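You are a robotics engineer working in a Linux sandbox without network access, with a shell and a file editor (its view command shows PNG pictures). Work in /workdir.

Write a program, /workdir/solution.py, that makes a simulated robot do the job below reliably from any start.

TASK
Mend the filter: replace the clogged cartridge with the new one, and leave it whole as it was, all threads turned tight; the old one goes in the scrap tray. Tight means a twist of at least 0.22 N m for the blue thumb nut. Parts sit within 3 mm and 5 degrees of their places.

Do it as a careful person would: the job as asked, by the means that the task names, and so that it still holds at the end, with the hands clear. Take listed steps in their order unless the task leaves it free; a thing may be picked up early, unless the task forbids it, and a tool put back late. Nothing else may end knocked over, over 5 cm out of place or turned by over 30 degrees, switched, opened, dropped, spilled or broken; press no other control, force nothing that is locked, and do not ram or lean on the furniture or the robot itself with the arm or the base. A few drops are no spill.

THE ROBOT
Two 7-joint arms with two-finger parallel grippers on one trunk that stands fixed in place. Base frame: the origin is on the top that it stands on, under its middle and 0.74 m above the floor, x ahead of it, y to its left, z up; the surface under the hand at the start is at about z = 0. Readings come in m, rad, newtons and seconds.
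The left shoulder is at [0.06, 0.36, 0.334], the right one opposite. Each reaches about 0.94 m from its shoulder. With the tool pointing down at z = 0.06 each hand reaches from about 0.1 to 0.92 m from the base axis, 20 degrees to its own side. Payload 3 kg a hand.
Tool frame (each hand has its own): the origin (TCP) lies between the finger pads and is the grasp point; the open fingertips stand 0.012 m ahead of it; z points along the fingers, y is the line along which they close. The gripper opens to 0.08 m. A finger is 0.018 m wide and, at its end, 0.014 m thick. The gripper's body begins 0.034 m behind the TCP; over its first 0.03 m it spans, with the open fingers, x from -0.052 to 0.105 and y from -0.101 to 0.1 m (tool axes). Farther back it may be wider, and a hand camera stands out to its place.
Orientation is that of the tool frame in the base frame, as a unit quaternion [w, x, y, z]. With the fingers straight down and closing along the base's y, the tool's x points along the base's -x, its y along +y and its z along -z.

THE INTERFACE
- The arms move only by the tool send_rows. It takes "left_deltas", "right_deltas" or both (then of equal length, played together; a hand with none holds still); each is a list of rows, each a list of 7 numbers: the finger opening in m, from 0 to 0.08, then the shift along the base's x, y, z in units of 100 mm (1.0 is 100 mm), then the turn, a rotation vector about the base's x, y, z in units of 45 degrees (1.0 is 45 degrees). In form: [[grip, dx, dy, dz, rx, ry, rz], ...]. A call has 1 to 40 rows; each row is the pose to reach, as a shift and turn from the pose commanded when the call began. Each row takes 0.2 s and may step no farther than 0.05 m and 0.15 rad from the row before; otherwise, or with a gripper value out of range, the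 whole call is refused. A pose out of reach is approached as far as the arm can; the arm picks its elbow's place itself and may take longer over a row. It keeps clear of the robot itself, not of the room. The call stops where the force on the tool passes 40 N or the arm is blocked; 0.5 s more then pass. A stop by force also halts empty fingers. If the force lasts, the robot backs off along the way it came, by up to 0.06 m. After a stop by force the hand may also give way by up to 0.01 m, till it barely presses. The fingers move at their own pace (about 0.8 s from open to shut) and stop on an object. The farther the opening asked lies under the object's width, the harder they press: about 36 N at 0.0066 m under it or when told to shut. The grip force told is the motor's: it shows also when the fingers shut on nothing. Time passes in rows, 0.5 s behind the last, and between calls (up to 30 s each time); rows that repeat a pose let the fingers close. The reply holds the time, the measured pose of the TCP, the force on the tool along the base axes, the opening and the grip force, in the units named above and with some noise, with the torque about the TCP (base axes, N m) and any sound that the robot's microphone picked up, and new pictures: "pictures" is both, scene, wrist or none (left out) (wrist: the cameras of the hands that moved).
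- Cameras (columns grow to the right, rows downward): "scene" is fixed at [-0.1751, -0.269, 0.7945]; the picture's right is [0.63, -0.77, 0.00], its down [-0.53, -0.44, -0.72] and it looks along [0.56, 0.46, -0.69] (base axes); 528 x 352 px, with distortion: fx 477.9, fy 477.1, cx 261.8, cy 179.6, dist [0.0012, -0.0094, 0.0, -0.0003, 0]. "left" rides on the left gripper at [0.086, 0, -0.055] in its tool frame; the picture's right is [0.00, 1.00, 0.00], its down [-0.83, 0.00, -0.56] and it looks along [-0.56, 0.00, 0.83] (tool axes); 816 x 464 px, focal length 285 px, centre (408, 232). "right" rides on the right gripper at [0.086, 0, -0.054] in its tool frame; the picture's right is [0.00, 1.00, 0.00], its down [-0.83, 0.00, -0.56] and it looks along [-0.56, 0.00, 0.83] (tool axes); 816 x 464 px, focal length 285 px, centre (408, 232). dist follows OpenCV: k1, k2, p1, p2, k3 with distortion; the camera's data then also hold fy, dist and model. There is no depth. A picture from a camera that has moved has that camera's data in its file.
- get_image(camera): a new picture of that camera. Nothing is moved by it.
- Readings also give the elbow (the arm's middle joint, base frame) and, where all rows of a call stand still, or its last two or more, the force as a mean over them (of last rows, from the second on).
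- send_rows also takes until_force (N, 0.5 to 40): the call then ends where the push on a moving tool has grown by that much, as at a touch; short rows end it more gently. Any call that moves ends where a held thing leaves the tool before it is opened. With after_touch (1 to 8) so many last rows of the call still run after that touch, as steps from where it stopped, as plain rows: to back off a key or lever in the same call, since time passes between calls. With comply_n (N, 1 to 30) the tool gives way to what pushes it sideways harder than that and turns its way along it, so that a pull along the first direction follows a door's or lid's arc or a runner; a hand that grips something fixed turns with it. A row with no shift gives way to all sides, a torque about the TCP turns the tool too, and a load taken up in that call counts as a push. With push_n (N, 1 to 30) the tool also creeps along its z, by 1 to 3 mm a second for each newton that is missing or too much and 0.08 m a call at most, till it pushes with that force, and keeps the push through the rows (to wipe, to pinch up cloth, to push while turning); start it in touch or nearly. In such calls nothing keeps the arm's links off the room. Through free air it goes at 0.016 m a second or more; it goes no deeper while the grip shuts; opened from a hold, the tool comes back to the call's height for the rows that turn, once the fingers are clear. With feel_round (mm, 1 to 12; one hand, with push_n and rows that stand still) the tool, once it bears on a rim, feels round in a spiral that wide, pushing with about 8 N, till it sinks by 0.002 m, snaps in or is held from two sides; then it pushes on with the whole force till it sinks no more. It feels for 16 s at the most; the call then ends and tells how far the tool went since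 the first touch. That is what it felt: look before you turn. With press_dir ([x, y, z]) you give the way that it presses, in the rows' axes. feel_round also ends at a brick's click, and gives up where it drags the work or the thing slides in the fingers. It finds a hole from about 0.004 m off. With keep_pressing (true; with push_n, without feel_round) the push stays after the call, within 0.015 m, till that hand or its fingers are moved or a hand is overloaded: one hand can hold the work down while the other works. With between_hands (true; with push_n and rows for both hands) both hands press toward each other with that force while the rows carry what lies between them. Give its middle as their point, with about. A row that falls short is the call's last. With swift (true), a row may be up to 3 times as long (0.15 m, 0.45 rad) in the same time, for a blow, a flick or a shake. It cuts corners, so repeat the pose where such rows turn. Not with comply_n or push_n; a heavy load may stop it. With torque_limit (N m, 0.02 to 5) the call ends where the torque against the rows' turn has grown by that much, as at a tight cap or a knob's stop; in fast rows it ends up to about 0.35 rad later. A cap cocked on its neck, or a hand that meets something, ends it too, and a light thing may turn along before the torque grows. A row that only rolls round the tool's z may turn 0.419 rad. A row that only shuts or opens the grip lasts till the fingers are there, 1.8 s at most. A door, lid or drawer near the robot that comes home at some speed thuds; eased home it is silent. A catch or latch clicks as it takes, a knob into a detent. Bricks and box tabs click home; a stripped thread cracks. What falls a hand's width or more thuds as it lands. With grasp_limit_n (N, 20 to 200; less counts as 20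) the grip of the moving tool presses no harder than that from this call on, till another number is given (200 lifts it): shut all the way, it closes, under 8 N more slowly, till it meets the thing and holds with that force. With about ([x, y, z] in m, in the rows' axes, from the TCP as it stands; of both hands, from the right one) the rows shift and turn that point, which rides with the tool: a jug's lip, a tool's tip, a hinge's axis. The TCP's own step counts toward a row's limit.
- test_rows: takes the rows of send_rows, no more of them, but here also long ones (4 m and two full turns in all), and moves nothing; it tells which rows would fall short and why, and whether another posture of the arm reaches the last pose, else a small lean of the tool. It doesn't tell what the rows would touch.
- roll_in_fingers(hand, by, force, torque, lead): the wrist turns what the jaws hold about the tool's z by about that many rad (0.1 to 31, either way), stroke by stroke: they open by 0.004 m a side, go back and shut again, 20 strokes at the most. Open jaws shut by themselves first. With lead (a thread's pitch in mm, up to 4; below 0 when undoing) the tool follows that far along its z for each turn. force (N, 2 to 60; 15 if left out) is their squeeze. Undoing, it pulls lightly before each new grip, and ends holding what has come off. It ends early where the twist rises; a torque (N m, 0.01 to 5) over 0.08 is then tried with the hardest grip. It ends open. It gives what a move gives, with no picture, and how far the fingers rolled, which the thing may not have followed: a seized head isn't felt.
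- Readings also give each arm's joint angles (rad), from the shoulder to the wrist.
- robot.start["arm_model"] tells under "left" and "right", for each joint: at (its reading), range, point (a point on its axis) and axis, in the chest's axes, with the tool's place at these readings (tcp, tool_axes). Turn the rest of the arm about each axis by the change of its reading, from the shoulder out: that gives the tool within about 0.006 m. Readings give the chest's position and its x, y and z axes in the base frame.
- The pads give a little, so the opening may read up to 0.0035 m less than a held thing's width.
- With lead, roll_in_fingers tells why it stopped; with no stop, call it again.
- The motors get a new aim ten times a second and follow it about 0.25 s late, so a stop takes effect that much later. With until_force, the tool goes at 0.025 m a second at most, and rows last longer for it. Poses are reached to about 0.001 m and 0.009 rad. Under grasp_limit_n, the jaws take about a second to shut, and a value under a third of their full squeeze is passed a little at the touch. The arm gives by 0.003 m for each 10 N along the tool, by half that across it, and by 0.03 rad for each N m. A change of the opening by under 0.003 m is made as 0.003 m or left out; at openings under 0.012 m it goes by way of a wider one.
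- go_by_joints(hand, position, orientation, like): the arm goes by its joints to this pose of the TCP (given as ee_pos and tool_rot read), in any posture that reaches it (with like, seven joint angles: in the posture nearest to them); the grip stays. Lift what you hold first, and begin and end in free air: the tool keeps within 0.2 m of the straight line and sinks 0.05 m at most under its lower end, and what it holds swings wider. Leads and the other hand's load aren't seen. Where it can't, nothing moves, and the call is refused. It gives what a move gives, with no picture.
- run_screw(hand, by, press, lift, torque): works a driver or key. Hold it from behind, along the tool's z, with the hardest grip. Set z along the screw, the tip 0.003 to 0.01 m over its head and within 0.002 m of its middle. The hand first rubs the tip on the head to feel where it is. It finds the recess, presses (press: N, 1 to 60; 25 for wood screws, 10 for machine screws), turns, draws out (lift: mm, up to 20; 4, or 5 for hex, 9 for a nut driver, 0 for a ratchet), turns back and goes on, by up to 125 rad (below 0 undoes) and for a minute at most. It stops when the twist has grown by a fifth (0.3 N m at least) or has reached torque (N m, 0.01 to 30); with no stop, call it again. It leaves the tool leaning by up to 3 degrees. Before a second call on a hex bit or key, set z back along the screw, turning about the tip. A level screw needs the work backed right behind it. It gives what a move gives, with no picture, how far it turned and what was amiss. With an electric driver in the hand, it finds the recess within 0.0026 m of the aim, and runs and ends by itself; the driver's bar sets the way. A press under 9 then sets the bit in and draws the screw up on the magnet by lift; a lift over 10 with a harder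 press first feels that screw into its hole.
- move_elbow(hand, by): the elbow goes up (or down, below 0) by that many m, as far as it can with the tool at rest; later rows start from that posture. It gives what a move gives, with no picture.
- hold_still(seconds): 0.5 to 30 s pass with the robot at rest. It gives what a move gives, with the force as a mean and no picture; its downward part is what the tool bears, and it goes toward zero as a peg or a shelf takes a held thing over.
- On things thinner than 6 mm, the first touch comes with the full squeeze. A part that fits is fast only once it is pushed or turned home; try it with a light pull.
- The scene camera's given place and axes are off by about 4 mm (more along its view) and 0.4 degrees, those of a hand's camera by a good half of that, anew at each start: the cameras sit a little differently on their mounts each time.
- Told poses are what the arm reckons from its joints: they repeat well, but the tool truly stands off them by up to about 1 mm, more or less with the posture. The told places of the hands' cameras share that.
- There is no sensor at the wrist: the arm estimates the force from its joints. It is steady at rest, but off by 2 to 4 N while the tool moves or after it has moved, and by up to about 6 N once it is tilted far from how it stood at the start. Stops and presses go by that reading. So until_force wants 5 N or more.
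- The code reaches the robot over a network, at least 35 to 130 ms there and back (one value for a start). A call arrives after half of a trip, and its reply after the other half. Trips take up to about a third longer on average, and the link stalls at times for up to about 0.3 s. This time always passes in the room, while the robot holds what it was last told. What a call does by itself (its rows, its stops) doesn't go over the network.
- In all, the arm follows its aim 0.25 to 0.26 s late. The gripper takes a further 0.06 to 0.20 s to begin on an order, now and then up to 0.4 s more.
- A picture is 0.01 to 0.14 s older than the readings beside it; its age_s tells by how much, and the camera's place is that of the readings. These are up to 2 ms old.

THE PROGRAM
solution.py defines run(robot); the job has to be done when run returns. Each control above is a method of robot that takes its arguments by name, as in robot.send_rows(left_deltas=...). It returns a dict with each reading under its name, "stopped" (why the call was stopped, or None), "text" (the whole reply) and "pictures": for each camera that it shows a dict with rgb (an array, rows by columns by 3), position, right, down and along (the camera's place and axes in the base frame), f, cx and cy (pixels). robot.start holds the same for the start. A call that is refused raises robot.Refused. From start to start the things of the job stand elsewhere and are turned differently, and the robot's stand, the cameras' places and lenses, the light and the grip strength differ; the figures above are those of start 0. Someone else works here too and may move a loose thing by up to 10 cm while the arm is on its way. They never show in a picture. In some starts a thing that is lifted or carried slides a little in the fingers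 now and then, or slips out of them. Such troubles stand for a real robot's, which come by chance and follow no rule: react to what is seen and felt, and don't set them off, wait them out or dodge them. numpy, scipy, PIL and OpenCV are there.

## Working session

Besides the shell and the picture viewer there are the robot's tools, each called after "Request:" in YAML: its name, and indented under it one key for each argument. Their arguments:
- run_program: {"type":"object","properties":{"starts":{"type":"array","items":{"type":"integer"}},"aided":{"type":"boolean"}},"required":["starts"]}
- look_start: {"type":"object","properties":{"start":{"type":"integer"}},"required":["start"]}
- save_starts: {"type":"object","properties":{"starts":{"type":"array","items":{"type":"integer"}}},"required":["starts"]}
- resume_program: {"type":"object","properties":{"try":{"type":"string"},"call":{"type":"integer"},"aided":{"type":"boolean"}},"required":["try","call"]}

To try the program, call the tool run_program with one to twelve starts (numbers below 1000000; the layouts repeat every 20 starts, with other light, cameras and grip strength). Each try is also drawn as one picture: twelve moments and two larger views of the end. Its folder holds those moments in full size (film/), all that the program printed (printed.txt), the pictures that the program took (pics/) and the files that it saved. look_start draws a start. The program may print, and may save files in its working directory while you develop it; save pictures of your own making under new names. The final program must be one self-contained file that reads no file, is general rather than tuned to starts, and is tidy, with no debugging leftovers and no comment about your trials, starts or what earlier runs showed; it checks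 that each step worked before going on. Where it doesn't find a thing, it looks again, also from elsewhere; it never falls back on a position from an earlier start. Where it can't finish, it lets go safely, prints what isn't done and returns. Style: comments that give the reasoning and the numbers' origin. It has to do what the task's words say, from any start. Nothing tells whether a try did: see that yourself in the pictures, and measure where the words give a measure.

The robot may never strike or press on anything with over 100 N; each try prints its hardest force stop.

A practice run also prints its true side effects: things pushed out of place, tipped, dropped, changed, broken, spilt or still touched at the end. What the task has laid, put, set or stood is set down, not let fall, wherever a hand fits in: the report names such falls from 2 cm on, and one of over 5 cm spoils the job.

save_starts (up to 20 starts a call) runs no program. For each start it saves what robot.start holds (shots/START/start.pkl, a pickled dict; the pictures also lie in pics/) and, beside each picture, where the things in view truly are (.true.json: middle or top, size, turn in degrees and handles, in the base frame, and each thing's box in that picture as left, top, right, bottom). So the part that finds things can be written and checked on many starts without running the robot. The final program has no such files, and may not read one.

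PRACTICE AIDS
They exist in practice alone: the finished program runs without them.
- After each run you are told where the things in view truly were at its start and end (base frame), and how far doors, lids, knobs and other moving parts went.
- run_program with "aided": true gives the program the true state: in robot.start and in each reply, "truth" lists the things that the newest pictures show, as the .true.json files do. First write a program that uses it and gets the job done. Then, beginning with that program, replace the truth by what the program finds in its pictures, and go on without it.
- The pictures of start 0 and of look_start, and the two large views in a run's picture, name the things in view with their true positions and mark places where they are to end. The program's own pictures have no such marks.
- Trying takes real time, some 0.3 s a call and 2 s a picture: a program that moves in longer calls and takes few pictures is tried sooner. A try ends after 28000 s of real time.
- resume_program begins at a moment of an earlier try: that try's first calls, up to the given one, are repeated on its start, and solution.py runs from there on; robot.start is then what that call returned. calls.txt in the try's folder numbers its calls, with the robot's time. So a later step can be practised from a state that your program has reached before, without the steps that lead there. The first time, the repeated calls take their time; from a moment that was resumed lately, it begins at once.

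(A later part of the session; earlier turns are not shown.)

Request:
run_program:
  starts: [3,4,5,6,9,10,11,13]
  aided: true

```text
start 3: the program ran to its end; ended at 341 s after 232 calls; force stops 0; side effects: none; picture: runs/011_start3/film.png
truly, at the start (base frame, m): filter head middle [0.406, 0.194, 0.092], turned -79.0 degrees; new cartridge middle [0.413, -0.06, 0.048], turned -137.0 degrees; pressure plate middle [0.406, 0.194, 0.143], turned -79.0 degrees; filter dome middle [0.406, 0.194, 0.108], turned -79.0 degrees; blue thumb nut middle [0.406, 0.194, 0.164], turned -79.0 degrees; clogged cartridge middle [0.406, 0.194, 0.098], turned -79.0 degrees; scrap tray top [0.368, 0.396, 0.013], turned 87.0 degrees; filter leaflet middle [0.634, -0.134, 0.133], turned -94.0 degrees; scrap tray middle [0.368, 0.396, 0.024], turned -93.0 degrees; filter board middle [0.358, 0.172, 0.005], turned -93.0 degrees
truly, at the end (base frame, m): filter head middle [0.406, 0.194, 0.092], turned -79.0 degrees; new cartridge middle [0.405, 0.194, 0.098], turned 158.0 degrees; pressure plate middle [0.406, 0.193, 0.143], turned -77.0 degrees; filter dome middle [0.406, 0.195, 0.107], turned -47.0 degrees; blue thumb nut middle [0.406, 0.194, 0.164], turned 106.0 degrees; clogged cartridge middle [0.368, 0.396, 0.052], turned -69.0 degrees; scrap tray top [0.368, 0.396, 0.013], turned 87.0 degrees; folded orange t-shirt middle [0.351, 0.84, 0.031], turned -89.0 degrees; filter board middle [0.358, 0.171, 0.005], turned -93.0 degrees; folded orange t-shirt middle [0.361, 0.844, 0.01], turned -91.0 degrees; scrap tray middle [0.368, 0.396, 0.024], turned -93.0 degrees; black peg middle [0.607, 0.79, 0.008], turned -82.0 degrees; teal peg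 middle [0.607, 0.855, 0.008], turned -96.0 degrees
, 170.4] F=[-0.3, -0.6, -0.2] w=0.035 q4=1.80 q7=1.54 el=[0.19, -0.18, 0.57]
   RUN 6 lag -0.09 tz -0.09 nut -171.0 [0.406, 0.194, 0.164]
  #216 t=320/529 r jaws p=[406.5, 193.7, 170.4] F=[-0.2, -0.5, -0.4] w=0.046 q4=1.80 q7=1.54 el=[0.19, -0.18, 0.57]
  #217 t=323/531 r roll p=[406.6, 193.6, 169.4] F=[-0.3, -0.8, -0.9] w=0.046 q4=1.75 q7=-3.29 el=[0.3, -0.25, 0.52]
  #218 t=324/534 r jaws p=[406.1, 193.9, 170.2] F=[-0.6, -0.9, -0.8] w=0.035 q4=1.75 q7=-3.29 el=[0.3, -0.25, 0.52]
  #219 t=327/543 r roll p=[405.8, 194.0, 170.0] F=[-0.7, -2.0, 2.2] w=0.0346 q4=1.77 q7=-2.24 el=[0.28, -0.23, 0.54] stopped in row 7 (right hand): the torque grew by the amount asked
   RUN 7 lag 0.00 tz -0.29 nut 125.0 [0.406, 0.194, 0.164]
  #220 t=328/545 r jaws p=[405.8, 193.9, 169.9] F=[-0.3, -0.4, 1.1] w=0.0456 q4=1.77 q7=-2.24 el=[0.28, -0.23, 0.54]
  #221 t=330/546 r roll p=[406.9, 193.7, 170.0] F=[-0.5, 0.6, -0.7] w=0.0456 q4=1.78 q7=-1.10 el=[0.25, -0.21, 0.56]
  #222 t=331/550 r jaws p=[406.1, 194.2, 169.5] F=[0.1, 1.3, -0.3] w=0.0346 q4=1.78 q7=-1.11 el=[0.25, -0.21, 0.56]
  #223 t=332/553 r roll p=[406.2, 194.2, 169.5] F=[-1.1, -1.0, -0.5] w=0.0346 q4=1.78 q7=-1.05 el=[0.24, -0.21, 0.56]
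   TW 0 lag 0.35 tz 0.15 w 0.0346 nut 122.0 head -79.0
  #224 t=333/555 r roll p=[406.2, 194.2, 169.5] F=[-1.1, -2.1, 1.4] w=0.0346 q4=1.78 q7=-0.99 el=[0.24, -0.21, 0.56]
   TW 1 lag 0.56 tz 0.37 w 0.0346 nut 118.0 head -79.0
  #225 t=334/558 r roll p=[406.2, 194.2, 169.5] F=[-0.4, -1.3, 0.8] w=0.0346 q4=1.78 q7=-0.92 el=[0.24, -0.21, 0.56]
   TW 2 lag 0.56 tz 0.30 w 0.0346 nut 114.0 head -79.0
  #226 t=334/561 r roll p=[406.2, 194.2, 169.5] F=[-1.8, -0.7, -0.1] w=0.0346 q4=1.78 q7=-0.86 el=[0.24, -0.21, 0.56]
   TW 3 lag 0.68 tz 0.46 w 0.0346 nut 110.0 head -79.0
  #227 t=335/563 r roll p=[406.2, 194.2, 169.5] F=[-1.4, -0.9, 0.2] w=0.0346 q4=1.78 q7=-0.80 el=[0.24, -0.21, 0.56]
   TW 4 lag 0.71 tz 0.57 w 0.0346 nut 106.0 head -79.0
  #228 t=336/565 r jaws p=[406.2, 194.2, 169.4] F=[-1.5, -0.2, -0.2] w=0.0464 q4=1.78 q7=-0.78 el=[0.24, -0.21, 0.56]
   NUT {'name': 'blue thumb nut', 'centre': [0.406, 0.194, 0.164], 'size': [0.036, 0.036, 0.016], 'yaw': 106.0, 'tilt': 0, 'foot_top_z': [0.156, 0.172]}
  #229 t=337/566 r move<go<rise p=[405.9, 193.8, 205.4] F=[-0.6, -0.6, -0.4] w=0.0464 q4=1.78 q7=-0.80 el=[0.23, -0.22, 0.57]
  #230 shot 56 nut_done
  #231 t=341/569 r move p=[299.9, 171.8, 329.8] F=[-0.5, -1.3, -0.5] w=0.0802 q4=1.93 q7=1.18 el=[0.12, -0.26, 0.64]
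  #232 shot 57 final

start 4: the program ran to its end; ended at 211 s after 157 calls; force stops 1, the hardest at 71 N; side effects: none; picture: runs/011_start4/film.png
truly, at the start (base frame, m): filter head middle [0.306, 0.066, 0.092], turned -76.0 degrees; new cartridge middle [0.355, -0.173, 0.048], turned 36.0 degrees; pressure plate middle [0.306, 0.066, 0.143], turned -76.0 degrees; filter dome middle [0.306, 0.066, 0.108], turned -76.0 degrees; blue thumb nut middle [0.306, 0.066, 0.164], turned -76.0 degrees; clogged cartridge middle [0.306, 0.066, 0.098], turned -76.0 degrees; scrap tray top [0.357, 0.271, 0.013], turned 90.0 degrees; filter board middle [0.356, 0.046, 0.005], turned -90.0 degrees; filter leaflet middle [0.63, -0.227, 0.133], turned -87.0 degrees; scrap tray middle [0.357, 0.271, 0.024], turned -90.0 degrees; black peg middle [0.607, 0.69, 0.008], turned -82.0 degrees
truly, at the end (base frame, m): filter head middle [0.306, 0.066, 0.092], turned -76.0 degrees; new cartridge middle [0.306, 0.066, 0.098], turned 9.0 degrees; pressure plate middle [0.252, -0.212, 0.015], turned -89.0 degrees; filter dome middle [0.433, -0.124, 0.058], turned -78.0 degrees; blue thumb nut middle [0.459, -0.039, 0.017], turned -109.0 degrees; clogged cartridge middle [0.356, 0.271, 0.052], turned -68.0 degrees; scrap tray top [0.356, 0.271, 0.013], turned 90.0 degrees; folded orange t-shirt middle [0.351, 0.74, 0.031], turned -89.0 degrees; folded orange t-shirt middle [0.361, 0.744, 0.01], turned -91.0 degrees; filter board middle [0.356, 0.046, 0.005], turned -90.0 degrees; scrap tray middle [0.356, 0.271, 0.024], turned -90.0 degrees; black peg middle [0.607, 0.69, 0.008], turned -82.0 degrees; white wash basket middle [0.101, 0.775, 0.04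], turned -90.0 degrees; teal peg middle [0.607, 0.755, 0.008], turned -96.0 degrees; peg tin middle [0.606, 0.85, 0.028], turned 90.0 degrees
09.4] F=[2.1, -1.0, 1.0] w=0.0574 q4=2.94 q7=0.16 el=[-0.04, -0.39, 0.64] head pan, tilt: [-0.024, 1.108]
  #137 shot 35 plate_high
  #138 t=190/284 r move<go<pick p=[267.2, -122.5, 62.6] F=[2.3, 1.2, 1.1] w=0.0574 q4=2.96 q7=0.55 el=[0.14, -0.29, 0.64] head pan, tilt: [-0.024, 1.108] || plate=[0.255, -0.2, 0.015] tilt 0 yaw -90.0
  #139 shot 36 plate_pre || plate=[0.252, -0.212, 0.015] tilt 0 yaw -89.0
MOVED
  #140 t=192/286 r move<go<rise p=[266.7, -123.0, 210.1] F=[1.8, 0.5, 1.0] w=0.0574 q4=2.94 q7=0.15 el=[-0.04, -0.39, 0.64] head pan, tilt: [-0.024, 1.108]
pick plate (np.float64(0.00915452746028678), np.float64(0.045836423921418845), np.float64(0.5235987755982988))
  #141 t=194/287 r move<go<pick p=[251.5, -212.8, 209.8] F=[2.2, -1.5, 1.0] w=0.0574 q4=2.85 q7=0.27 el=[-0.01, -0.37, 0.65] head pan, tilt: [-0.024, 1.108]
  #142 shot 37 plate_high
  #143 t=196/289 r move<go<pick p=[251.0, -212.6, 62.7] F=[2.0, -1.4, 2.5] w=0.0574 q4=2.88 q7=0.17 el=[0.15, -0.31, 0.65] head pan, tilt: [-0.024, 1.108]
  #144 shot 38 plate_pre
  #145 t=198/291 r move<go<pick p=[251.3, -212.7, 24.1] F=[0.9, -0.6, 2.0] w=0.0604 q4=2.85 q7=0.14 el=[0.19, -0.29, 0.62] head pan, tilt: [-0.024, 1.108] stopped in row 4 (right hand): the force on the tool passed its limit at 71 N (the readings are from after the stop)
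TROUBLE stopped in row 4 (right hand): the force on the tool passed its limit at 71 N (the readings are from after the stop); the commanded pose is now the measured one
  #146 t=200/297 r  p=[251.2, -212.7, 24.1] F=[0.9, -0.6, 2.0] w=0.0604 q4=2.85 q7=0.14 el=[0.19, -0.29, 0.62] head pan, tilt: [-0.024, 1.108]
  #147 shot 39 trouble
  #148 t=202/300 r move p=[250.7, -213.0, 250.2] F=[2.8, -2.2, 1.0] w=0.0604 q4=2.80 q7=0.28 el=[-0.04, -0.38, 0.64] head pan, tilt: [-0.024, 1.108]
  #149 shot 40 trouble
  #150 t=204/302 r move p=[360.0, -154.0, 329.8] F=[0.1, -0.4, 1.1] w=0.0604 q4=2.63 q7=0.45 el=[-0.05, -0.37, 0.64] head pan, tilt: [-0.024, 1.108]
  #151 shot 41 trouble
  #152 t=206/303 r move p=[359.6, 46.7, 330.3] F=[1.3, -0.5, -1.1] w=0.0604 q4=2.21 q7=0.86 el=[0.07, -0.31, 0.66] head pan, tilt: [-0.024, 1.108]
  #153 shot 42 trouble
  #154 t=208/305 r move p=[359.6, 246.1, 329.1] F=[2.3, -0.6, -0.3] w=0.0604 q4=1.51 q7=1.28 el=[0.2, -0.2, 0.58] head pan, tilt: [-0.024, 1.108]
  #155 shot 43 trouble
  #156 t=210/307 r move p=[299.1, 45.9, 329.9] F=[1.8, 0.1, -0.4] w=0.0795 q4=2.32 q7=0.91 el=[0.02, -0.32, 0.66] head pan, tilt: [-0.024, 1.108]
  #157 shot 44 final

start 5: the program ran to its end; ended at 370 s after 236 calls; force stops 1, the hardest at 40 N; side effects: none; picture: runs/011_start5/film.png
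truly, at the start (base frame, m): filter head middle [0.373, 0.018, 0.092], turned -142.0 degrees; new cartridge middle [0.436, -0.273, 0.048], turned 25.0 degrees; pressure plate middle [0.373, 0.018, 0.143], turned -142.0 degrees; filter dome middle [0.373, 0.018, 0.108], turned -142.0 degrees; blue thumb nut middle [0.373, 0.018, 0.164], turned -142.0 degrees; clogged cartridge middle [0.373, 0.018, 0.098], turned -142.0 degrees; scrap tray top [0.371, 0.201, 0.013], turned 89.0 degrees; scrap tray middle [0.371, 0.201, 0.024], turned -91.0 degrees; filter leaflet middle [0.634, -0.275, 0.133], turned -92.0 degrees
truly, at the end (base frame, m): filter head middle [0.371, 0.015, 0.092], turned -142.0 degrees; new cartridge middle [0.37, 0.015, 0.098], turned 37.0 degrees; pressure plate middle [0.371, 0.015, 0.143], turned -143.0 degrees; filter dome middle [0.369, 0.015, 0.113], turned -136.0 degrees; blue thumb nut middle [0.371, 0.015, 0.17], turned 174.0 degrees; clogged cartridge middle [0.367, 0.198, 0.052], turned -138.0 degrees; scrap tray top [0.368, 0.198, 0.013], turned 89.0 degrees; folded orange t-shirt middle [0.351, 0.64, 0.031], turned -89.0 degrees; folded orange t-shirt middle [0.361, 0.644, 0.01], turned -91.0 degrees; filter board middle [0.363, -0.027, 0.005], turned -91.0 degrees; scrap tray middle [0.368, 0.198, 0.024], turned -91.0 degrees; peg tin middle [0.606, 0.75, 0.028], turned 90.0 degrees; teal peg middle [0.607, 0.655, 0.008], turned -96.0 degrees; black peg middle [0.607, 0.59, 0.008], turned -82.0 degrees
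 q7=-0.10 el=[0.14, -0.29, 0.64]
   TW 12 lag 0.35 tz 0.42 w 0.033 nut -144.0 head -142.0
  #221 t=357/682 r roll p=[371.3, 14.9, 175.3] F=[0.4, 0.1, 0.9] w=0.033 q4=2.44 q7=-0.03 el=[0.14, -0.29, 0.64]
   TW 13 lag 0.26 tz 0.47 w 0.033 nut -148.0 head -142.0
  #222 t=358/685 r roll p=[371.4, 14.9, 175.3] F=[1.1, 0.1, 0.0] w=0.033 q4=2.44 q7=0.04 el=[0.14, -0.29, 0.64]
   TW 14 lag 0.23 tz 0.41 w 0.033 nut -152.0 head -142.0
  #223 t=359/688 r roll p=[371.4, 14.9, 175.3] F=[1.7, -0.5, 0.6] w=0.033 q4=2.44 q7=0.11 el=[0.14, -0.29, 0.64]
   TW 15 lag 0.35 tz 0.28 w 0.033 nut -156.0 head -142.0
  #224 t=360/690 r roll p=[371.4, 14.9, 175.3] F=[0.8, -0.2, 0.3] w=0.033 q4=2.44 q7=0.18 el=[0.14, -0.29, 0.64]
   TW 16 lag 0.32 tz 0.36 w 0.033 nut -160.0 head -142.0
  #225 t=361/693 r roll p=[371.4, 14.9, 175.3] F=[-0.1, -0.4, 0.3] w=0.033 q4=2.44 q7=0.26 el=[0.14, -0.29, 0.64]
   TW 17 lag 0.09 tz 0.34 w 0.033 nut -164.0 head -142.0
  #226 t=361/696 r roll p=[371.5, 14.8, 175.3] F=[0.1, 0.3, 0.1] w=0.033 q4=2.44 q7=0.32 el=[0.14, -0.29, 0.64]
   TW 18 lag 0.31 tz 0.31 w 0.033 nut -168.0 head -142.0
  #227 t=362/699 r roll p=[371.5, 14.8, 175.2] F=[2.3, 1.2, 1.4] w=0.033 q4=2.44 q7=0.40 el=[0.14, -0.29, 0.64]
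   TW 19 lag 0.21 tz 0.31 w 0.033 nut -172.0 head -142.0
  #228 t=363/701 r roll p=[371.5, 14.8, 175.2] F=[0.7, 0.5, 0.5] w=0.033 q4=2.44 q7=0.47 el=[0.13, -0.29, 0.64]
   TW 20 lag 0.13 tz 0.29 w 0.033 nut -176.0 head -142.0
  #229 t=364/704 r roll p=[371.5, 14.8, 175.2] F=[2.1, -0.3, 0.7] w=0.033 q4=2.44 q7=0.53 el=[0.13, -0.29, 0.64]
   TW 21 lag 0.27 tz 0.47 w 0.033 nut 180.0 head -142.0
  #230 t=364/707 r roll p=[371.5, 14.7, 175.2] F=[1.6, -1.2, -0.2] w=0.033 q4=2.44 q7=0.59 el=[0.13, -0.29, 0.64]
   TW 22 lag 0.44 tz 0.50 w 0.033 nut 176.0 head -142.0
  #231 t=365/710 r roll p=[371.5, 14.7, 175.2] F=[0.9, -1.5, 0.5] w=0.033 q4=2.44 q7=0.66 el=[0.14, -0.28, 0.64]
   TW 23 lag 0.61 tz 0.71 w 0.033 nut 173.0 head -142.0
  #232 t=367/712 r jaws p=[371.5, 14.7, 175.0] F=[0.0, 0.8, 0.0] w=0.046 q4=2.44 q7=0.68 el=[0.14, -0.28, 0.64]
   NUT {'name': 'blue thumb nut', 'centre': [0.371, 0.015, 0.17], 'size': [0.036, 0.036, 0.016], 'yaw': 174.0, 'tilt': 0, 'foot_top_z': [0.161, 0.178]}
  #233 t=368/713 r move<go<rise p=[371.5, 14.5, 205.5] F=[0.6, 1.0, -0.2] w=0.046 q4=2.42 q7=0.65 el=[0.12, -0.29, 0.65]
  #234 shot 56 nut_done
  #235 t=370/715 r move p=[299.2, -23.7, 329.7] F=[0.9, 0.7, 0.4] w=0.0798 q4=2.50 q7=0.79 el=[-0.02, -0.36, 0.65]
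  #236 shot 57 final

start 6: the program ran to its end; ended at 350 s after 232 calls; force stops 0; side effects: none; picture: runs/011_start6/film.png
truly, at the start (base frame, m): filter head middle [0.392, 0.002, 0.092], turned -84.0 degrees; new cartridge middle [0.403, -0.266, 0.048], turned -70.0 degrees; pressure plate middle [0.392, 0.002, 0.143], turned -84.0 degrees; filter dome middle [0.392, 0.002, 0.108], turned -84.0 degrees; blue thumb nut middle [0.392, 0.002, 0.164], turned -84.0 degrees; clogged cartridge middle [0.392, 0.002, 0.098], turned -84.0 degrees; scrap tray top [0.35, 0.213, 0.013], turned 92.0 degrees; filter leaflet middle [0.624, -0.252, 0.133], turned -90.0 degrees; scrap tray middle [0.35, 0.213, 0.024], turned -88.0 degrees; filter board middle [0.359, -0.012, 0.005], turned -88.0 degrees
truly, at the end (base frame, m): filter head middle [0.392, 0.002, 0.092], turned -84.0 degrees; new cartridge middle [0.392, 0.001, 0.098], turned -125.0 degrees; pressure plate middle [0.393, 0.002, 0.143], turned -84.0 degrees; filter dome middle [0.393, 0.001, 0.107], turned -84.0 degrees; blue thumb nut middle [0.392, 0.002, 0.164], turned 109.0 degrees; clogged cartridge middle [0.351, 0.212, 0.052], turned -78.0 degrees; scrap tray top [0.351, 0.213, 0.013], turned 92.0 degrees; folded orange t-shirt middle [0.351, 0.64, 0.031], turned -89.0 degrees; folded orange t-shirt middle [0.361, 0.644, 0.01], turned -91.0 degrees; filter board middle [0.36, -0.012, 0.005], turned -88.0 degrees; scrap tray middle [0.351, 0.213, 0.024], turned -88.0 degrees; peg tin middle [0.606, 0.75, 0.028], turned 90.0 degrees; teal peg middle [0.607, 0.655, 0.008], turned -96.0 degrees; black peg middle [0.607, 0.59, 0.008], turned -82.0 degrees
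[0.392, 0.002, 0.164]
  #215 t=328/546 r jaws p=[392.3, 1.5, 170.2] F=[0.6, -0.5, 1.1] w=0.0458 q4=2.42 q7=1.86 el=[0.14, -0.28, 0.64]
  #216 t=331/548 r roll p=[392.6, 1.3, 169.6] F=[1.1, 0.4, 0.9] w=0.0458 q4=2.43 q7=-3.32 el=[0.15, -0.29, 0.64]
  #217 t=333/552 r jaws p=[392.1, 1.6, 170.6] F=[0.7, -0.3, 0.6] w=0.0349 q4=2.43 q7=-3.32 el=[0.15, -0.29, 0.64]
  #218 t=335/559 r roll p=[392.1, 2.0, 170.4] F=[2.8, 2.1, 1.4] w=0.0338 q4=2.42 q7=-2.15 el=[0.15, -0.29, 0.64] stopped in row 8 (right hand): the torque grew by the amount asked
   RUN 7 lag 0.00 tz 0.13 nut 114.0 [0.392, 0.002, 0.164]
  #219 t=336/561 r jaws p=[392.2, 1.9, 170.4] F=[1.2, 0.2, 1.3] w=0.0458 q4=2.42 q7=-2.15 el=[0.15, -0.29, 0.64]
  #220 t=337/562 r roll p=[392.2, 1.8, 170.2] F=[0.6, 0.0, 0.8] w=0.0458 q4=2.42 q7=-1.01 el=[0.15, -0.29, 0.64]
  #221 t=339/565 r jaws p=[392.2, 2.1, 170.4] F=[1.0, 0.3, 0.6] w=0.0351 q4=2.42 q7=-1.01 el=[0.15, -0.29, 0.64]
  #222 t=339/568 r roll p=[392.2, 2.1, 170.4] F=[1.5, 1.9, 0.4] w=0.0349 q4=2.42 q7=-0.96 el=[0.15, -0.29, 0.64]
   TW 0 lag 0.59 tz 0.30 w 0.0349 nut 113.0 head -84.0
  #223 t=340/570 r roll p=[392.2, 2.2, 170.3] F=[0.2, 0.7, 0.9] w=0.0344 q4=2.42 q7=-0.88 el=[0.15, -0.29, 0.64]
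   TW 1 lag 0.40 tz 0.23 w 0.0344 nut 113.0 head -84.0
  #224 t=341/573 r roll p=[392.2, 2.3, 170.3] F=[-0.1, 0.3, 0.8] w=0.0338 q4=2.42 q7=-0.81 el=[0.15, -0.29, 0.64]
   TW 2 lag 0.27 tz 0.08 w 0.0338 nut 113.0 head -84.0
  #225 t=342/575 r roll p=[392.3, 2.2, 170.3] F=[-0.4, 0.5, 1.5] w=0.0332 q4=2.42 q7=-0.74 el=[0.15, -0.29, 0.64]
   TW 3 lag 0.10 tz 0.04 w 0.0332 nut 113.0 head -84.0
  #226 t=343/580 r roll p=[392.3, 2.4, 170.3] F=[-0.3, -0.1, 2.1] w=0.0328 q4=2.42 q7=-0.68 el=[0.15, -0.29, 0.64]
   TW 4 lag 0.63 tz 0.49 w 0.0328 nut 113.0 head -84.0
  #227 t=344/583 r roll p=[392.3, 2.3, 170.3] F=[2.6, 3.0, 0.4] w=0.0328 q4=2.42 q7=-0.62 el=[0.15, -0.29, 0.64]
   TW 5 lag 0.65 tz 0.62 w 0.0328 nut 109.0 head -84.0
  #228 t=345/587 r jaws p=[392.3, 2.3, 170.3] F=[0.2, 0.3, 0.4] w=0.0458 q4=2.42 q7=-0.62 el=[0.15, -0.29, 0.64]
   NUT {'name': 'blue thumb nut', 'centre': [0.392, 0.002, 0.164], 'size': [0.036, 0.036, 0.016], 'yaw': 109.0, 'tilt': 0, 'foot_top_z': [0.156, 0.172]}
  #229 t=346/587 r move<go<rise p=[391.7, 2.0, 205.2] F=[0.5, -0.7, -0.1] w=0.0458 q4=2.40 q7=-0.65 el=[0.12, -0.3, 0.65]
  #230 shot 56 nut_done
  #231 t=350/590 r move p=[299.5, -11.8, 330.0] F=[0.7, -0.1, 0.6] w=0.0798 q4=2.46 q7=0.74 el=[-0.03, -0.34, 0.65]
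  #232 shot 57 final

start 9: the program ran to its end; ended at 194 s after 140 calls; force stops 0; side effects: none; picture: runs/011_start9/film.png
truly, at the start (base frame, m): filter head middle [0.32, 0.072, 0.092], turned -78.0 degrees; new cartridge middle [0.39, -0.228, 0.048], turned -117.0 degrees; pressure plate middle [0.32, 0.072, 0.143], turned -78.0 degrees; filter dome middle [0.32, 0.072, 0.108], turned -78.0 degrees; blue thumb nut middle [0.32, 0.072, 0.164], turned -78.0 degrees; clogged cartridge middle [0.32, 0.072, 0.098], turned -78.0 degrees; scrap tray top [0.362, 0.285, 0.013], turned 93.0 degrees; filter leaflet middle [0.636, -0.18, 0.133], turned -90.0 degrees; scrap tray middle [0.362, 0.285, 0.024], turned -87.0 degrees; filter board middle [0.373, 0.06, 0.005], turned -87.0 degrees
truly, at the end (base frame, m): filter head middle [0.32, 0.072, 0.092], turned -78.0 degrees; new cartridge middle [0.407, -0.06, 0.03], turned 0.0 degrees; pressure plate middle [0.279, -0.089, 0.015], turned -47.0 degrees; filter dome middle [0.437, -0.143, 0.058], turned -68.0 degrees; blue thumb nut middle [0.482, -0.067, 0.017], turned -98.0 degrees; clogged cartridge middle [0.362, 0.284, 0.052], turned -71.0 degrees; scrap tray top [0.362, 0.285, 0.013], turned 93.0 degrees; folded orange t-shirt middle [0.351, 0.74, 0.031], turned -89.0 degrees; folded orange t-shirt middle [0.361, 0.744, 0.01], turned -91.0 degrees; filter board middle [0.373, 0.06, 0.005], turned -87.0 degrees; scrap tray middle [0.362, 0.285, 0.024], turned -87.0 degrees; black peg middle [0.607, 0.69, 0.008], turned -82.0 degrees; white wash basket middle [0.101, 0.775, 0.04], turned -90.0 degrees; teal peg middle [0.607, 0.755, 0.008], turned -96.0 degrees; peg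 tin middle [0.606, 0.85, 0.028], turned 90.0 degrees
0.14, 0.49]
  #114 t=166/259 r move<go<rise p=[362.1, 283.8, 135.6] F=[-0.7, 1.3, 0.5] w=0.0634 q4=1.50 q7=1.23 el=[0.24, -0.14, 0.5]
  #115 shot 26 old_left
  #116 t=167/261 r move<go<rise p=[361.7, 283.3, 209.8] F=[-0.8, 0.4, 0.6] w=0.08 q4=1.48 q7=1.20 el=[0.22, -0.16, 0.53]
  #117 t=169/262 r move<go p=[319.9, 71.2, 209.8] F=[-0.7, -0.3, 0.4] w=0.08 q4=2.36 q7=1.07 el=[0.12, -0.28, 0.65]
  #118 shot 27 bare
pick new (np.float64(0.02176408576626971), np.float64(1.0786380779100966), np.float64(0.0))
  #119 t=172/264 r move<go<pick p=[389.1, -228.1, 210.6] F=[-0.7, -0.5, 0.3] w=0.08 q4=2.83 q7=-0.74 el=[0.01, -0.36, 0.66]
  #120 shot 28 new_high
  #121 t=174/266 r move<go<pick p=[389.8, -228.2, 131.7] F=[-1.0, 0.4, 1.4] w=0.08 q4=2.87 q7=-0.72 el=[0.09, -0.34, 0.66]
  #122 shot 29 new_pre
  #123 t=175/267 r move<go<pick p=[389.7, -227.9, 91.6] F=[0.0, 0.2, -1.4] w=0.063 q4=2.86 q7=-0.69 el=[0.14, -0.33, 0.65]
  #124 shot 30 new_at
  #125 t=177/270 r jaws<pick p=[389.6, -227.9, 91.6] F=[-0.1, 0.2, -1.4] w=0.04 q4=2.86 q7=-0.69 el=[0.14, -0.33, 0.65]
  #126 shot 31 new_grip
   INHAND new [0.0, -0.4, 43.6] tilt 0
  #127 t=179/273 r move<go<rise p=[389.0, -228.3, 272.1] F=[-1.3, 1.0, -0.2] w=0.04 q4=2.76 q7=-0.75 el=[-0.03, -0.38, 0.65] || new=[0.389, -0.228, 0.228] tilt 0 yaw -117.0
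  #128 t=182/276 r move<go<fit p=[319.5, 71.1, 271.4] F=[-0.3, -0.4, 0.9] w=0.0 q4=2.30 q7=0.98 el=[0.08, -0.3, 0.65] heard: thud stopped in row 10 (right hand): the held thing left the tool || new=[0.404, -0.06, 0.03] tilt 90 yaw 0.0
TROUBLE stopped in row 10 (right hand): the held thing left the tool; the commanded pose is now the measured one
  #129 t=184/280 r  p=[319.6, 70.9, 271.5] F=[-0.3, -0.6, 1.2] w=0.0 q4=2.31 q7=0.98 el=[0.08, -0.3, 0.65] || new=[0.407, -0.06, 0.03] tilt 90 yaw 0.0
  #130 shot 32 trouble
  #131 t=185/281 r move p=[319.6, 70.9, 271.5] F=[-0.3, -0.6, 1.3] w=0.0 q4=2.31 q7=0.98 el=[0.08, -0.3, 0.65]
  #132 shot 33 trouble
  #133 t=187/283 r move p=[360.2, -140.1, 329.8] F=[0.1, -0.3, 1.4] w=0.0 q4=2.61 q7=0.45 el=[-0.05, -0.36, 0.64]
  #134 shot 34 trouble
  #135 t=190/285 r move p=[360.2, 60.1, 329.9] F=[-1.4, -0.3, 0.7] w=0.0 q4=2.18 q7=0.89 el=[0.07, -0.3, 0.65]
  #136 shot 35 trouble
  #137 t=192/287 r move p=[360.1, 260.6, 329.9] F=[-1.0, -0.9, -0.5] w=0.0 q4=1.44 q7=1.31 el=[0.21, -0.19, 0.57]
  #138 shot 36 trouble
  #139 t=194/289 r move p=[299.8, 59.9, 329.7] F=[-0.9, -1.1, 1.1] w=0.08 q4=2.29 q7=0.92 el=[0.03, -0.32, 0.66]
  #140 shot 37 final

start 10: the program ran to its end; ended at 246 s after 179 calls; force stops 0; side effects: none; picture: runs/011_start10/film.png
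truly, at the start (base frame, m): filter head middle [0.326, 0.05, 0.092], turned -92.0 degrees; new cartridge middle [0.341, -0.168, 0.048], turned 109.0 degrees; pressure plate middle [0.326, 0.05, 0.143], turned -92.0 degrees; filter dome middle [0.326, 0.05, 0.108], turned -92.0 degrees; blue thumb nut middle [0.326, 0.05, 0.164], turned -92.0 degrees; clogged cartridge middle [0.326, 0.05, 0.098], turned -92.0 degrees; scrap tray top [0.373, 0.266, 0.013], turned 90.0 degrees; filter leaflet middle [0.633, -0.173, 0.133], turned -92.0 degrees; scrap tray middle [0.373, 0.266, 0.024], turned -90.0 degrees; filter board middle [0.374, 0.041, 0.005], turned -90.0 degrees
truly, at the end (base frame, m): filter head middle [0.326, 0.05, 0.092], turned -92.0 degrees; new cartridge middle [0.326, 0.051, 0.098], turned 105.0 degrees; pressure plate middle [0.327, 0.05, 0.143], turned -92.0 degrees; filter dome middle [0.413, -0.086, 0.038], turned -105.0 degrees; blue thumb nut middle [0.476, -0.044, 0.017], turned -125.0 degrees; clogged cartridge middle [0.373, 0.267, 0.052], turned -91.0 degrees; scrap tray top [0.373, 0.266, 0.013], turned 90.0 degrees; folded orange t-shirt middle [0.351, 0.74, 0.031], turned -89.0 degrees; folded orange t-shirt middle [0.361, 0.744, 0.01], turned -91.0 degrees; filter board middle [0.375, 0.041, 0.005], turned -90.0 degrees; scrap tray middle [0.373, 0.266, 0.024], turned -90.0 degrees; black peg middle [0.607, 0.69, 0.008], turned -82.0 degrees; teal peg middle [0.607, 0.755, 0.008], turned -96.0 degrees; peg tin middle [0.606, 0.85, 0.028], turned 90.0 degrees
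0/337 r move<go<pick p=[413.4, -117.3, 210.5] F=[-0.1, 0.4, -0.1] w=0.054 q4=2.60 q7=0.54 el=[0.08, -0.33, 0.66]
  #155 shot 42 dome_high
  #156 t=221/340 r move<go<pick p=[413.6, -116.7, 136.1] F=[0.2, -0.3, 0.6] w=0.054 q4=2.63 q7=0.63 el=[0.14, -0.31, 0.65] || dome=[0.356, -0.073, 0.058] tilt 0 yaw -94.0
  #157 shot 43 dome_pre || dome=[0.351, -0.069, 0.058] tilt 0 yaw -94.0
MOVED
  #158 t=222/342 r move<go<rise p=[413.1, -117.3, 210.8] F=[0.0, 0.1, 0.2] w=0.054 q4=2.60 q7=0.54 el=[0.07, -0.33, 0.66] || dome=[0.342, -0.063, 0.058] tilt 0 yaw -94.0
pick dome (np.float64(0.020471707580699803), np.float64(1.5094308064333997), np.float64(0.0))
  #159 t=226/344 r move<go<pick p=[341.7, -62.8, 209.4] F=[-0.6, -3.3, 0.5] w=0.054 q4=2.67 q7=-0.78 el=[0.05, -0.33, 0.66]
  #160 shot 44 dome_high
  #161 t=227/345 r move<go<pick p=[341.9, -63.0, 136.2] F=[0.0, 0.1, 0.2] w=0.054 q4=2.70 q7=-0.71 el=[0.11, -0.3, 0.65]
  #162 shot 45 dome_pre
  #163 t=229/347 r move<go<pick p=[341.8, -62.7, 95.4] F=[-2.0, 0.1, 0.9] w=0.0801 q4=2.69 q7=-0.62 el=[0.15, -0.28, 0.64]
  #164 shot 46 dome_at
  #165 t=231/351 r jaws<pick p=[341.8, -62.7, 95.6] F=[-1.9, 0.1, 1.0] w=0.0579 q4=2.69 q7=-0.62 el=[0.15, -0.28, 0.64]
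  #166 shot 47 dome_grip
   INHAND dome [0.4, -0.2, 37.6] tilt 0
  #167 t=233/355 r move<go<rise p=[341.4, -62.9, 276.3] F=[-1.0, -0.3, -0.7] w=0.0225 q4=2.59 q7=-0.81 el=[0.02, -0.36, 0.66] heard: thud stopped in row 6 (right hand): the held thing left the tool || dome=[0.416, -0.087, 0.039] tilt 88 yaw -105.0
TROUBLE stopped in row 6 (right hand): the held thing left the tool; the commanded pose is now the measured one
  #168 t=235/357 r  p=[341.4, -62.9, 276.1] F=[-1.7, -0.3, -0.3] w=0.0 q4=2.59 q7=-0.80 el=[0.02, -0.36, 0.66] || dome=[0.413, -0.086, 0.038] tilt 90 yaw -105.0
  #169 shot 48 trouble
  #170 t=236/358 r move p=[341.4, -62.9, 276.1] F=[-1.6, -0.2, -0.5] w=0.0 q4=2.59 q7=-0.80 el=[0.02, -0.36, 0.66]
  #171 shot 49 trouble
  #172 t=240/360 r move p=[360.0, -159.1, 329.9] F=[-0.6, 0.9, 0.7] w=0.0 q4=2.63 q7=0.39 el=[-0.07, -0.35, 0.64]
  #173 shot 50 trouble
  #174 t=242/362 r move p=[360.3, 41.1, 330.1] F=[-2.4, -2.4, 0.4] w=0.0 q4=2.23 q7=0.83 el=[0.05, -0.31, 0.66]
  #175 shot 51 trouble
  #176 t=244/364 r move p=[359.6, 241.3, 330.1] F=[-1.8, -1.7, -0.8] w=0.0 q4=1.53 q7=1.31 el=[0.21, -0.21, 0.58]
  #177 shot 52 trouble
  #178 t=246/366 r move p=[300.4, 40.6, 330.8] F=[0.6, 1.0, 0.8] w=0.0792 q4=2.33 q7=0.84 el=[0.0, -0.32, 0.65]
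  #179 shot 53 final

start 11: the program ran to its end; ended at 368 s after 235 calls; force stops 0; side effects: none; picture: runs/011_start11/film.png
truly, at the start (base frame, m): filter head middle [0.31, 0.011, 0.092], turned -91.0 degrees; new cartridge middle [0.41, -0.292, 0.048], turned 112.0 degrees; pressure plate middle [0.31, 0.011, 0.143], turned -91.0 degrees; filter dome middle [0.31, 0.011, 0.108], turned -91.0 degrees; blue thumb nut middle [0.31, 0.011, 0.164], turned -91.0 degrees; clogged cartridge middle [0.31, 0.011, 0.098], turned -91.0 degrees; scrap tray top [0.371, 0.205, 0.013], turned 90.0 degrees; scrap tray middle [0.371, 0.205, 0.024], turned -90.0 degrees; filter leaflet middle [0.628, -0.289, 0.133], turned -93.0 degrees; filter board middle [0.371, -0.02, 0.005], turned -90.0 degrees
truly, at the end (base frame, m): filter head middle [0.31, 0.012, 0.092], turned -91.0 degrees; new cartridge middle [0.311, 0.012, 0.098], turned 106.0 degrees; pressure plate middle [0.31, 0.012, 0.143], turned 144.0 degrees; filter dome middle [0.31, 0.012, 0.107], turned -76.0 degrees; blue thumb nut middle [0.31, 0.012, 0.164], turned 79.0 degrees; clogged cartridge middle [0.372, 0.205, 0.052], turned -88.0 degrees; scrap tray top [0.372, 0.206, 0.013], turned 90.0 degrees; folded orange t-shirt middle [0.351, 0.64, 0.031], turned -89.0 degrees; folded orange t-shirt middle [0.361, 0.644, 0.01], turned -91.0 degrees; filter board middle [0.372, -0.019, 0.005], turned -90.0 degrees; scrap tray middle [0.372, 0.206, 0.024], turned -90.0 degrees; peg tin middle [0.606, 0.75, 0.028], turned 90.0 degrees; teal peg middle [0.607, 0.655, 0.008], turned -96.0 degrees; black peg middle [0.607, 0.59, 0.008], turned -82.0 degrees
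 0.165]
  #217 t=337/545 r jaws p=[310.7, 12.0, 172.7] F=[-0.2, -0.2, -0.7] w=0.0458 q4=2.56 q7=1.91 el=[0.1, -0.29, 0.65]
  #218 t=340/548 r roll p=[310.0, 12.0, 172.0] F=[0.8, 0.1, -0.2] w=0.0458 q4=2.56 q7=-3.33 el=[0.1, -0.29, 0.65]
  #219 t=341/550 r jaws p=[310.2, 12.0, 172.1] F=[2.0, -0.1, -0.3] w=0.0351 q4=2.56 q7=-3.32 el=[0.1, -0.29, 0.65]
  #220 t=347/570 r roll p=[310.4, 12.1, 171.1] F=[0.2, 0.4, -0.8] w=0.0351 q4=2.57 q7=1.91 el=[0.1, -0.29, 0.65]
   RUN 6 lag 0.07 tz 0.24 nut 177.0 [0.31, 0.012, 0.164]
  #221 t=348/571 r jaws p=[310.4, 12.1, 171.1] F=[0.2, 0.3, -0.7] w=0.046 q4=2.57 q7=1.91 el=[0.1, -0.29, 0.65]
  #222 t=352/573 r roll p=[310.8, 12.4, 170.8] F=[-0.2, -1.6, -0.5] w=0.046 q4=2.56 q7=-3.33 el=[0.1, -0.29, 0.65]
  #223 t=353/577 r jaws p=[310.6, 12.2, 171.8] F=[-0.5, -1.0, -0.8] w=0.0328 q4=2.57 q7=-3.32 el=[0.1, -0.29, 0.65]
  #224 t=356/586 r roll p=[310.7, 11.7, 171.5] F=[-2.1, 0.0, 1.0] w=0.0328 q4=2.57 q7=-1.66 el=[0.1, -0.29, 0.65] stopped in row 10 (right hand): the torque grew by the amount asked
   RUN 7 lag 0.00 tz 0.18 nut 83.0 [0.31, 0.012, 0.164]
  #225 t=357/589 r jaws p=[310.7, 11.7, 171.5] F=[-0.8, 0.1, -0.1] w=0.0458 q4=2.57 q7=-1.67 el=[0.1, -0.29, 0.65]
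  #226 t=358/589 r roll p=[310.5, 11.8, 171.4] F=[0.0, -0.3, -0.1] w=0.0458 q4=2.57 q7=-0.99 el=[0.1, -0.29, 0.65]
  #227 t=359/593 r jaws p=[310.5, 11.7, 171.4] F=[1.6, 1.6, 0.2] w=0.0338 q4=2.56 q7=-0.99 el=[0.1, -0.29, 0.65]
  #228 t=360/596 r roll p=[310.4, 11.8, 171.4] F=[-0.6, -0.9, 0.3] w=0.0333 q4=2.56 q7=-0.93 el=[0.1, -0.29, 0.65]
   TW 0 lag 0.25 tz 0.15 w 0.0333 nut 83.0 head -91.0
  #229 t=361/599 r roll p=[310.4, 11.9, 171.4] F=[0.6, -1.1, 2.2] w=0.033 q4=2.56 q7=-0.87 el=[0.1, -0.29, 0.65]
   TW 1 lag 0.76 tz 0.49 w 0.033 nut 83.0 head -91.0
  #230 t=362/602 r roll p=[310.4, 11.9, 171.4] F=[0.5, -0.8, 0.6] w=0.0328 q4=2.56 q7=-0.80 el=[0.1, -0.29, 0.65]
   TW 2 lag 0.62 tz 0.35 w 0.0328 nut 79.0 head -91.0
  #231 t=363/604 r jaws p=[310.4, 11.9, 171.3] F=[0.3, -0.6, 0.6] w=0.0458 q4=2.56 q7=-0.79 el=[0.1, -0.29, 0.65]
   NUT {'name': 'blue thumb nut', 'centre': [0.31, 0.012, 0.164], 'size': [0.036, 0.036, 0.016], 'yaw': 79.0, 'tilt': 0, 'foot_top_z': [0.156, 0.172]}
  #232 t=364/605 r move<go<rise p=[310.3, 12.0, 205.5] F=[0.8, -0.5, -1.8] w=0.0458 q4=2.54 q7=-0.84 el=[0.08, -0.31, 0.66]
  #233 shot 58 nut_done
  #234 t=368/608 r move p=[299.3, -20.1, 329.9] F=[1.6, -1.0, -1.8] w=0.0798 q4=2.48 q7=0.70 el=[-0.04, -0.34, 0.65]
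  #235 shot 59 final

start 13: the program ran to its end; ended at 348 s after 236 calls; force stops 0; side effects: none; picture: runs/011_start13/film.png
truly, at the start (base frame, m): filter head middle [0.334, -0.111, 0.092], turned -103.0 degrees; new cartridge middle [0.472, -0.257, 0.048], turned 12.0 degrees; pressure plate middle [0.334, -0.111, 0.143], turned -103.0 degrees; filter dome middle [0.334, -0.111, 0.108], turned -103.0 degrees; blue thumb nut middle [0.334, -0.111, 0.164], turned -103.0 degrees; clogged cartridge middle [0.334, -0.111, 0.098], turned -103.0 degrees; scrap tray top [0.351, 0.177, 0.013], turned 94.0 degrees; filter leaflet middle [0.64, -0.267, 0.133], turned -91.0 degrees; filter board middle [0.367, -0.048, 0.005], turned -86.0 degrees; scrap tray middle [0.351, 0.177, 0.024], turned -86.0 degrees
truly, at the end (base frame, m): filter head middle [0.334, -0.111, 0.092], turned -103.0 degrees; new cartridge middle [0.333, -0.111, 0.098], turned 17.0 degrees; pressure plate middle [0.333, -0.111, 0.143], turned -102.0 degrees; filter dome middle [0.333, -0.111, 0.107], turned -101.0 degrees; blue thumb nut middle [0.334, -0.111, 0.164], turned 115.0 degrees; clogged cartridge middle [0.35, 0.178, 0.052], turned -99.0 degrees; scrap tray top [0.351, 0.177, 0.013], turned 94.0 degrees; folded orange t-shirt middle [0.351, 0.64, 0.031], turned -89.0 degrees; folded orange t-shirt middle [0.361, 0.644, 0.01], turned -91.0 degrees; filter board middle [0.367, -0.047, 0.005], turned -86.0 degrees; scrap tray middle [0.351, 0.177, 0.024], turned -86.0 degrees; peg tin middle [0.606, 0.75, 0.028], turned 90.0 degrees; teal peg middle [0.607, 0.655, 0.008], turned -96.0 degrees; black peg middle [0.607, 0.59, 0.008], turned -82.0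 degrees
.64 el=[0.05, -0.33, 0.66]
  #219 t=319/505 r roll p=[332.6, -110.5, 171.0] F=[-0.9, -1.1, 1.3] w=0.046 q4=2.81 q7=-3.35 el=[0.09, -0.38, 0.66]
  #220 t=320/508 r jaws p=[333.3, -110.9, 170.7] F=[1.2, -2.4, 1.8] w=0.0351 q4=2.81 q7=-3.34 el=[0.09, -0.38, 0.66] || dome=[0.333, -0.111, 0.108] tilt 0 yaw -101.0
  #221 t=327/531 r roll p=[333.4, -111.0, 169.4] F=[-1.5, 0.3, 2.0] w=0.0351 q4=2.81 q7=1.64 el=[0.05, -0.33, 0.66]
   RUN 6 lag 0.20 tz -0.03 nut -157.0 [0.334, -0.111, 0.164]
  #222 t=328/533 r jaws p=[333.4, -111.0, 169.4] F=[-1.2, 0.0, 2.0] w=0.046 q4=2.81 q7=1.64 el=[0.05, -0.33, 0.66]
  #223 t=331/535 r roll p=[332.5, -110.7, 170.0] F=[-1.3, -1.6, -0.4] w=0.046 q4=2.81 q7=-3.34 el=[0.09, -0.38, 0.66]
  #224 t=333/539 r jaws p=[333.4, -110.8, 170.3] F=[0.2, -2.2, -0.2] w=0.0351 q4=2.81 q7=-3.34 el=[0.09, -0.38, 0.66]
  #225 t=336/549 r roll p=[333.3, -110.9, 169.9] F=[-0.6, 1.8, 2.1] w=0.033 q4=2.81 q7=-1.81 el=[0.08, -0.36, 0.66] stopped in row 9 (right hand): the torque grew by the amount asked
   RUN 7 lag 0.00 tz -0.25 nut 126.0 [0.334, -0.111, 0.164]
  #226 t=337/551 r jaws p=[333.3, -110.9, 169.8] F=[-0.1, 1.0, 1.2] w=0.046 q4=2.81 q7=-1.82 el=[0.08, -0.36, 0.66]
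  #227 t=338/552 r roll p=[333.4, -110.7, 169.3] F=[-0.9, 0.3, 1.0] w=0.046 q4=2.81 q7=-1.03 el=[0.07, -0.36, 0.66]
  #228 t=339/555 r jaws p=[333.6, -110.6, 169.3] F=[0.0, 0.3, 0.7] w=0.033 q4=2.81 q7=-1.04 el=[0.07, -0.36, 0.66]
  #229 t=340/557 r roll p=[333.6, -110.6, 169.3] F=[-0.2, -0.1, 0.6] w=0.033 q4=2.81 q7=-0.98 el=[0.07, -0.35, 0.66]
   TW 0 lag 0.68 tz 0.11 w 0.033 nut 123.0 head -103.0
  #230 t=341/560 r roll p=[333.6, -110.6, 169.3] F=[-0.2, -0.5, 1.1] w=0.033 q4=2.81 q7=-0.92 el=[0.07, -0.36, 0.66]
   TW 1 lag 0.60 tz 0.50 w 0.033 nut 119.0 head -103.0
  #231 t=342/563 r roll p=[333.6, -110.6, 169.3] F=[-0.1, -1.9, 0.6] w=0.033 q4=2.81 q7=-0.85 el=[0.07, -0.35, 0.66]
   TW 2 lag 0.66 tz 0.46 w 0.033 nut 115.0 head -103.0
  #232 t=343/565 r jaws p=[333.6, -110.6, 169.2] F=[-0.5, -2.1, 0.8] w=0.046 q4=2.81 q7=-0.84 el=[0.07, -0.35, 0.66]
   NUT {'name': 'blue thumb nut', 'centre': [0.334, -0.111, 0.164], 'size': [0.036, 0.036, 0.016], 'yaw': 115.0, 'tilt': 0, 'foot_top_z': [0.156, 0.172]}
  #233 t=344/566 r move<go<rise p=[333.3, -110.8, 204.4] F=[-1.3, 1.1, 0.0] w=0.046 q4=2.79 q7=-0.84 el=[0.04, -0.38, 0.66]
  #234 shot 59 nut_done
  #235 t=348/569 r move p=[299.6, -47.9, 329.2] F=[2.2, -0.7, 0.7] w=0.0801 q4=2.55 q7=0.76 el=[-0.03, -0.38, 0.65]
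  #236 shot 60 final
```

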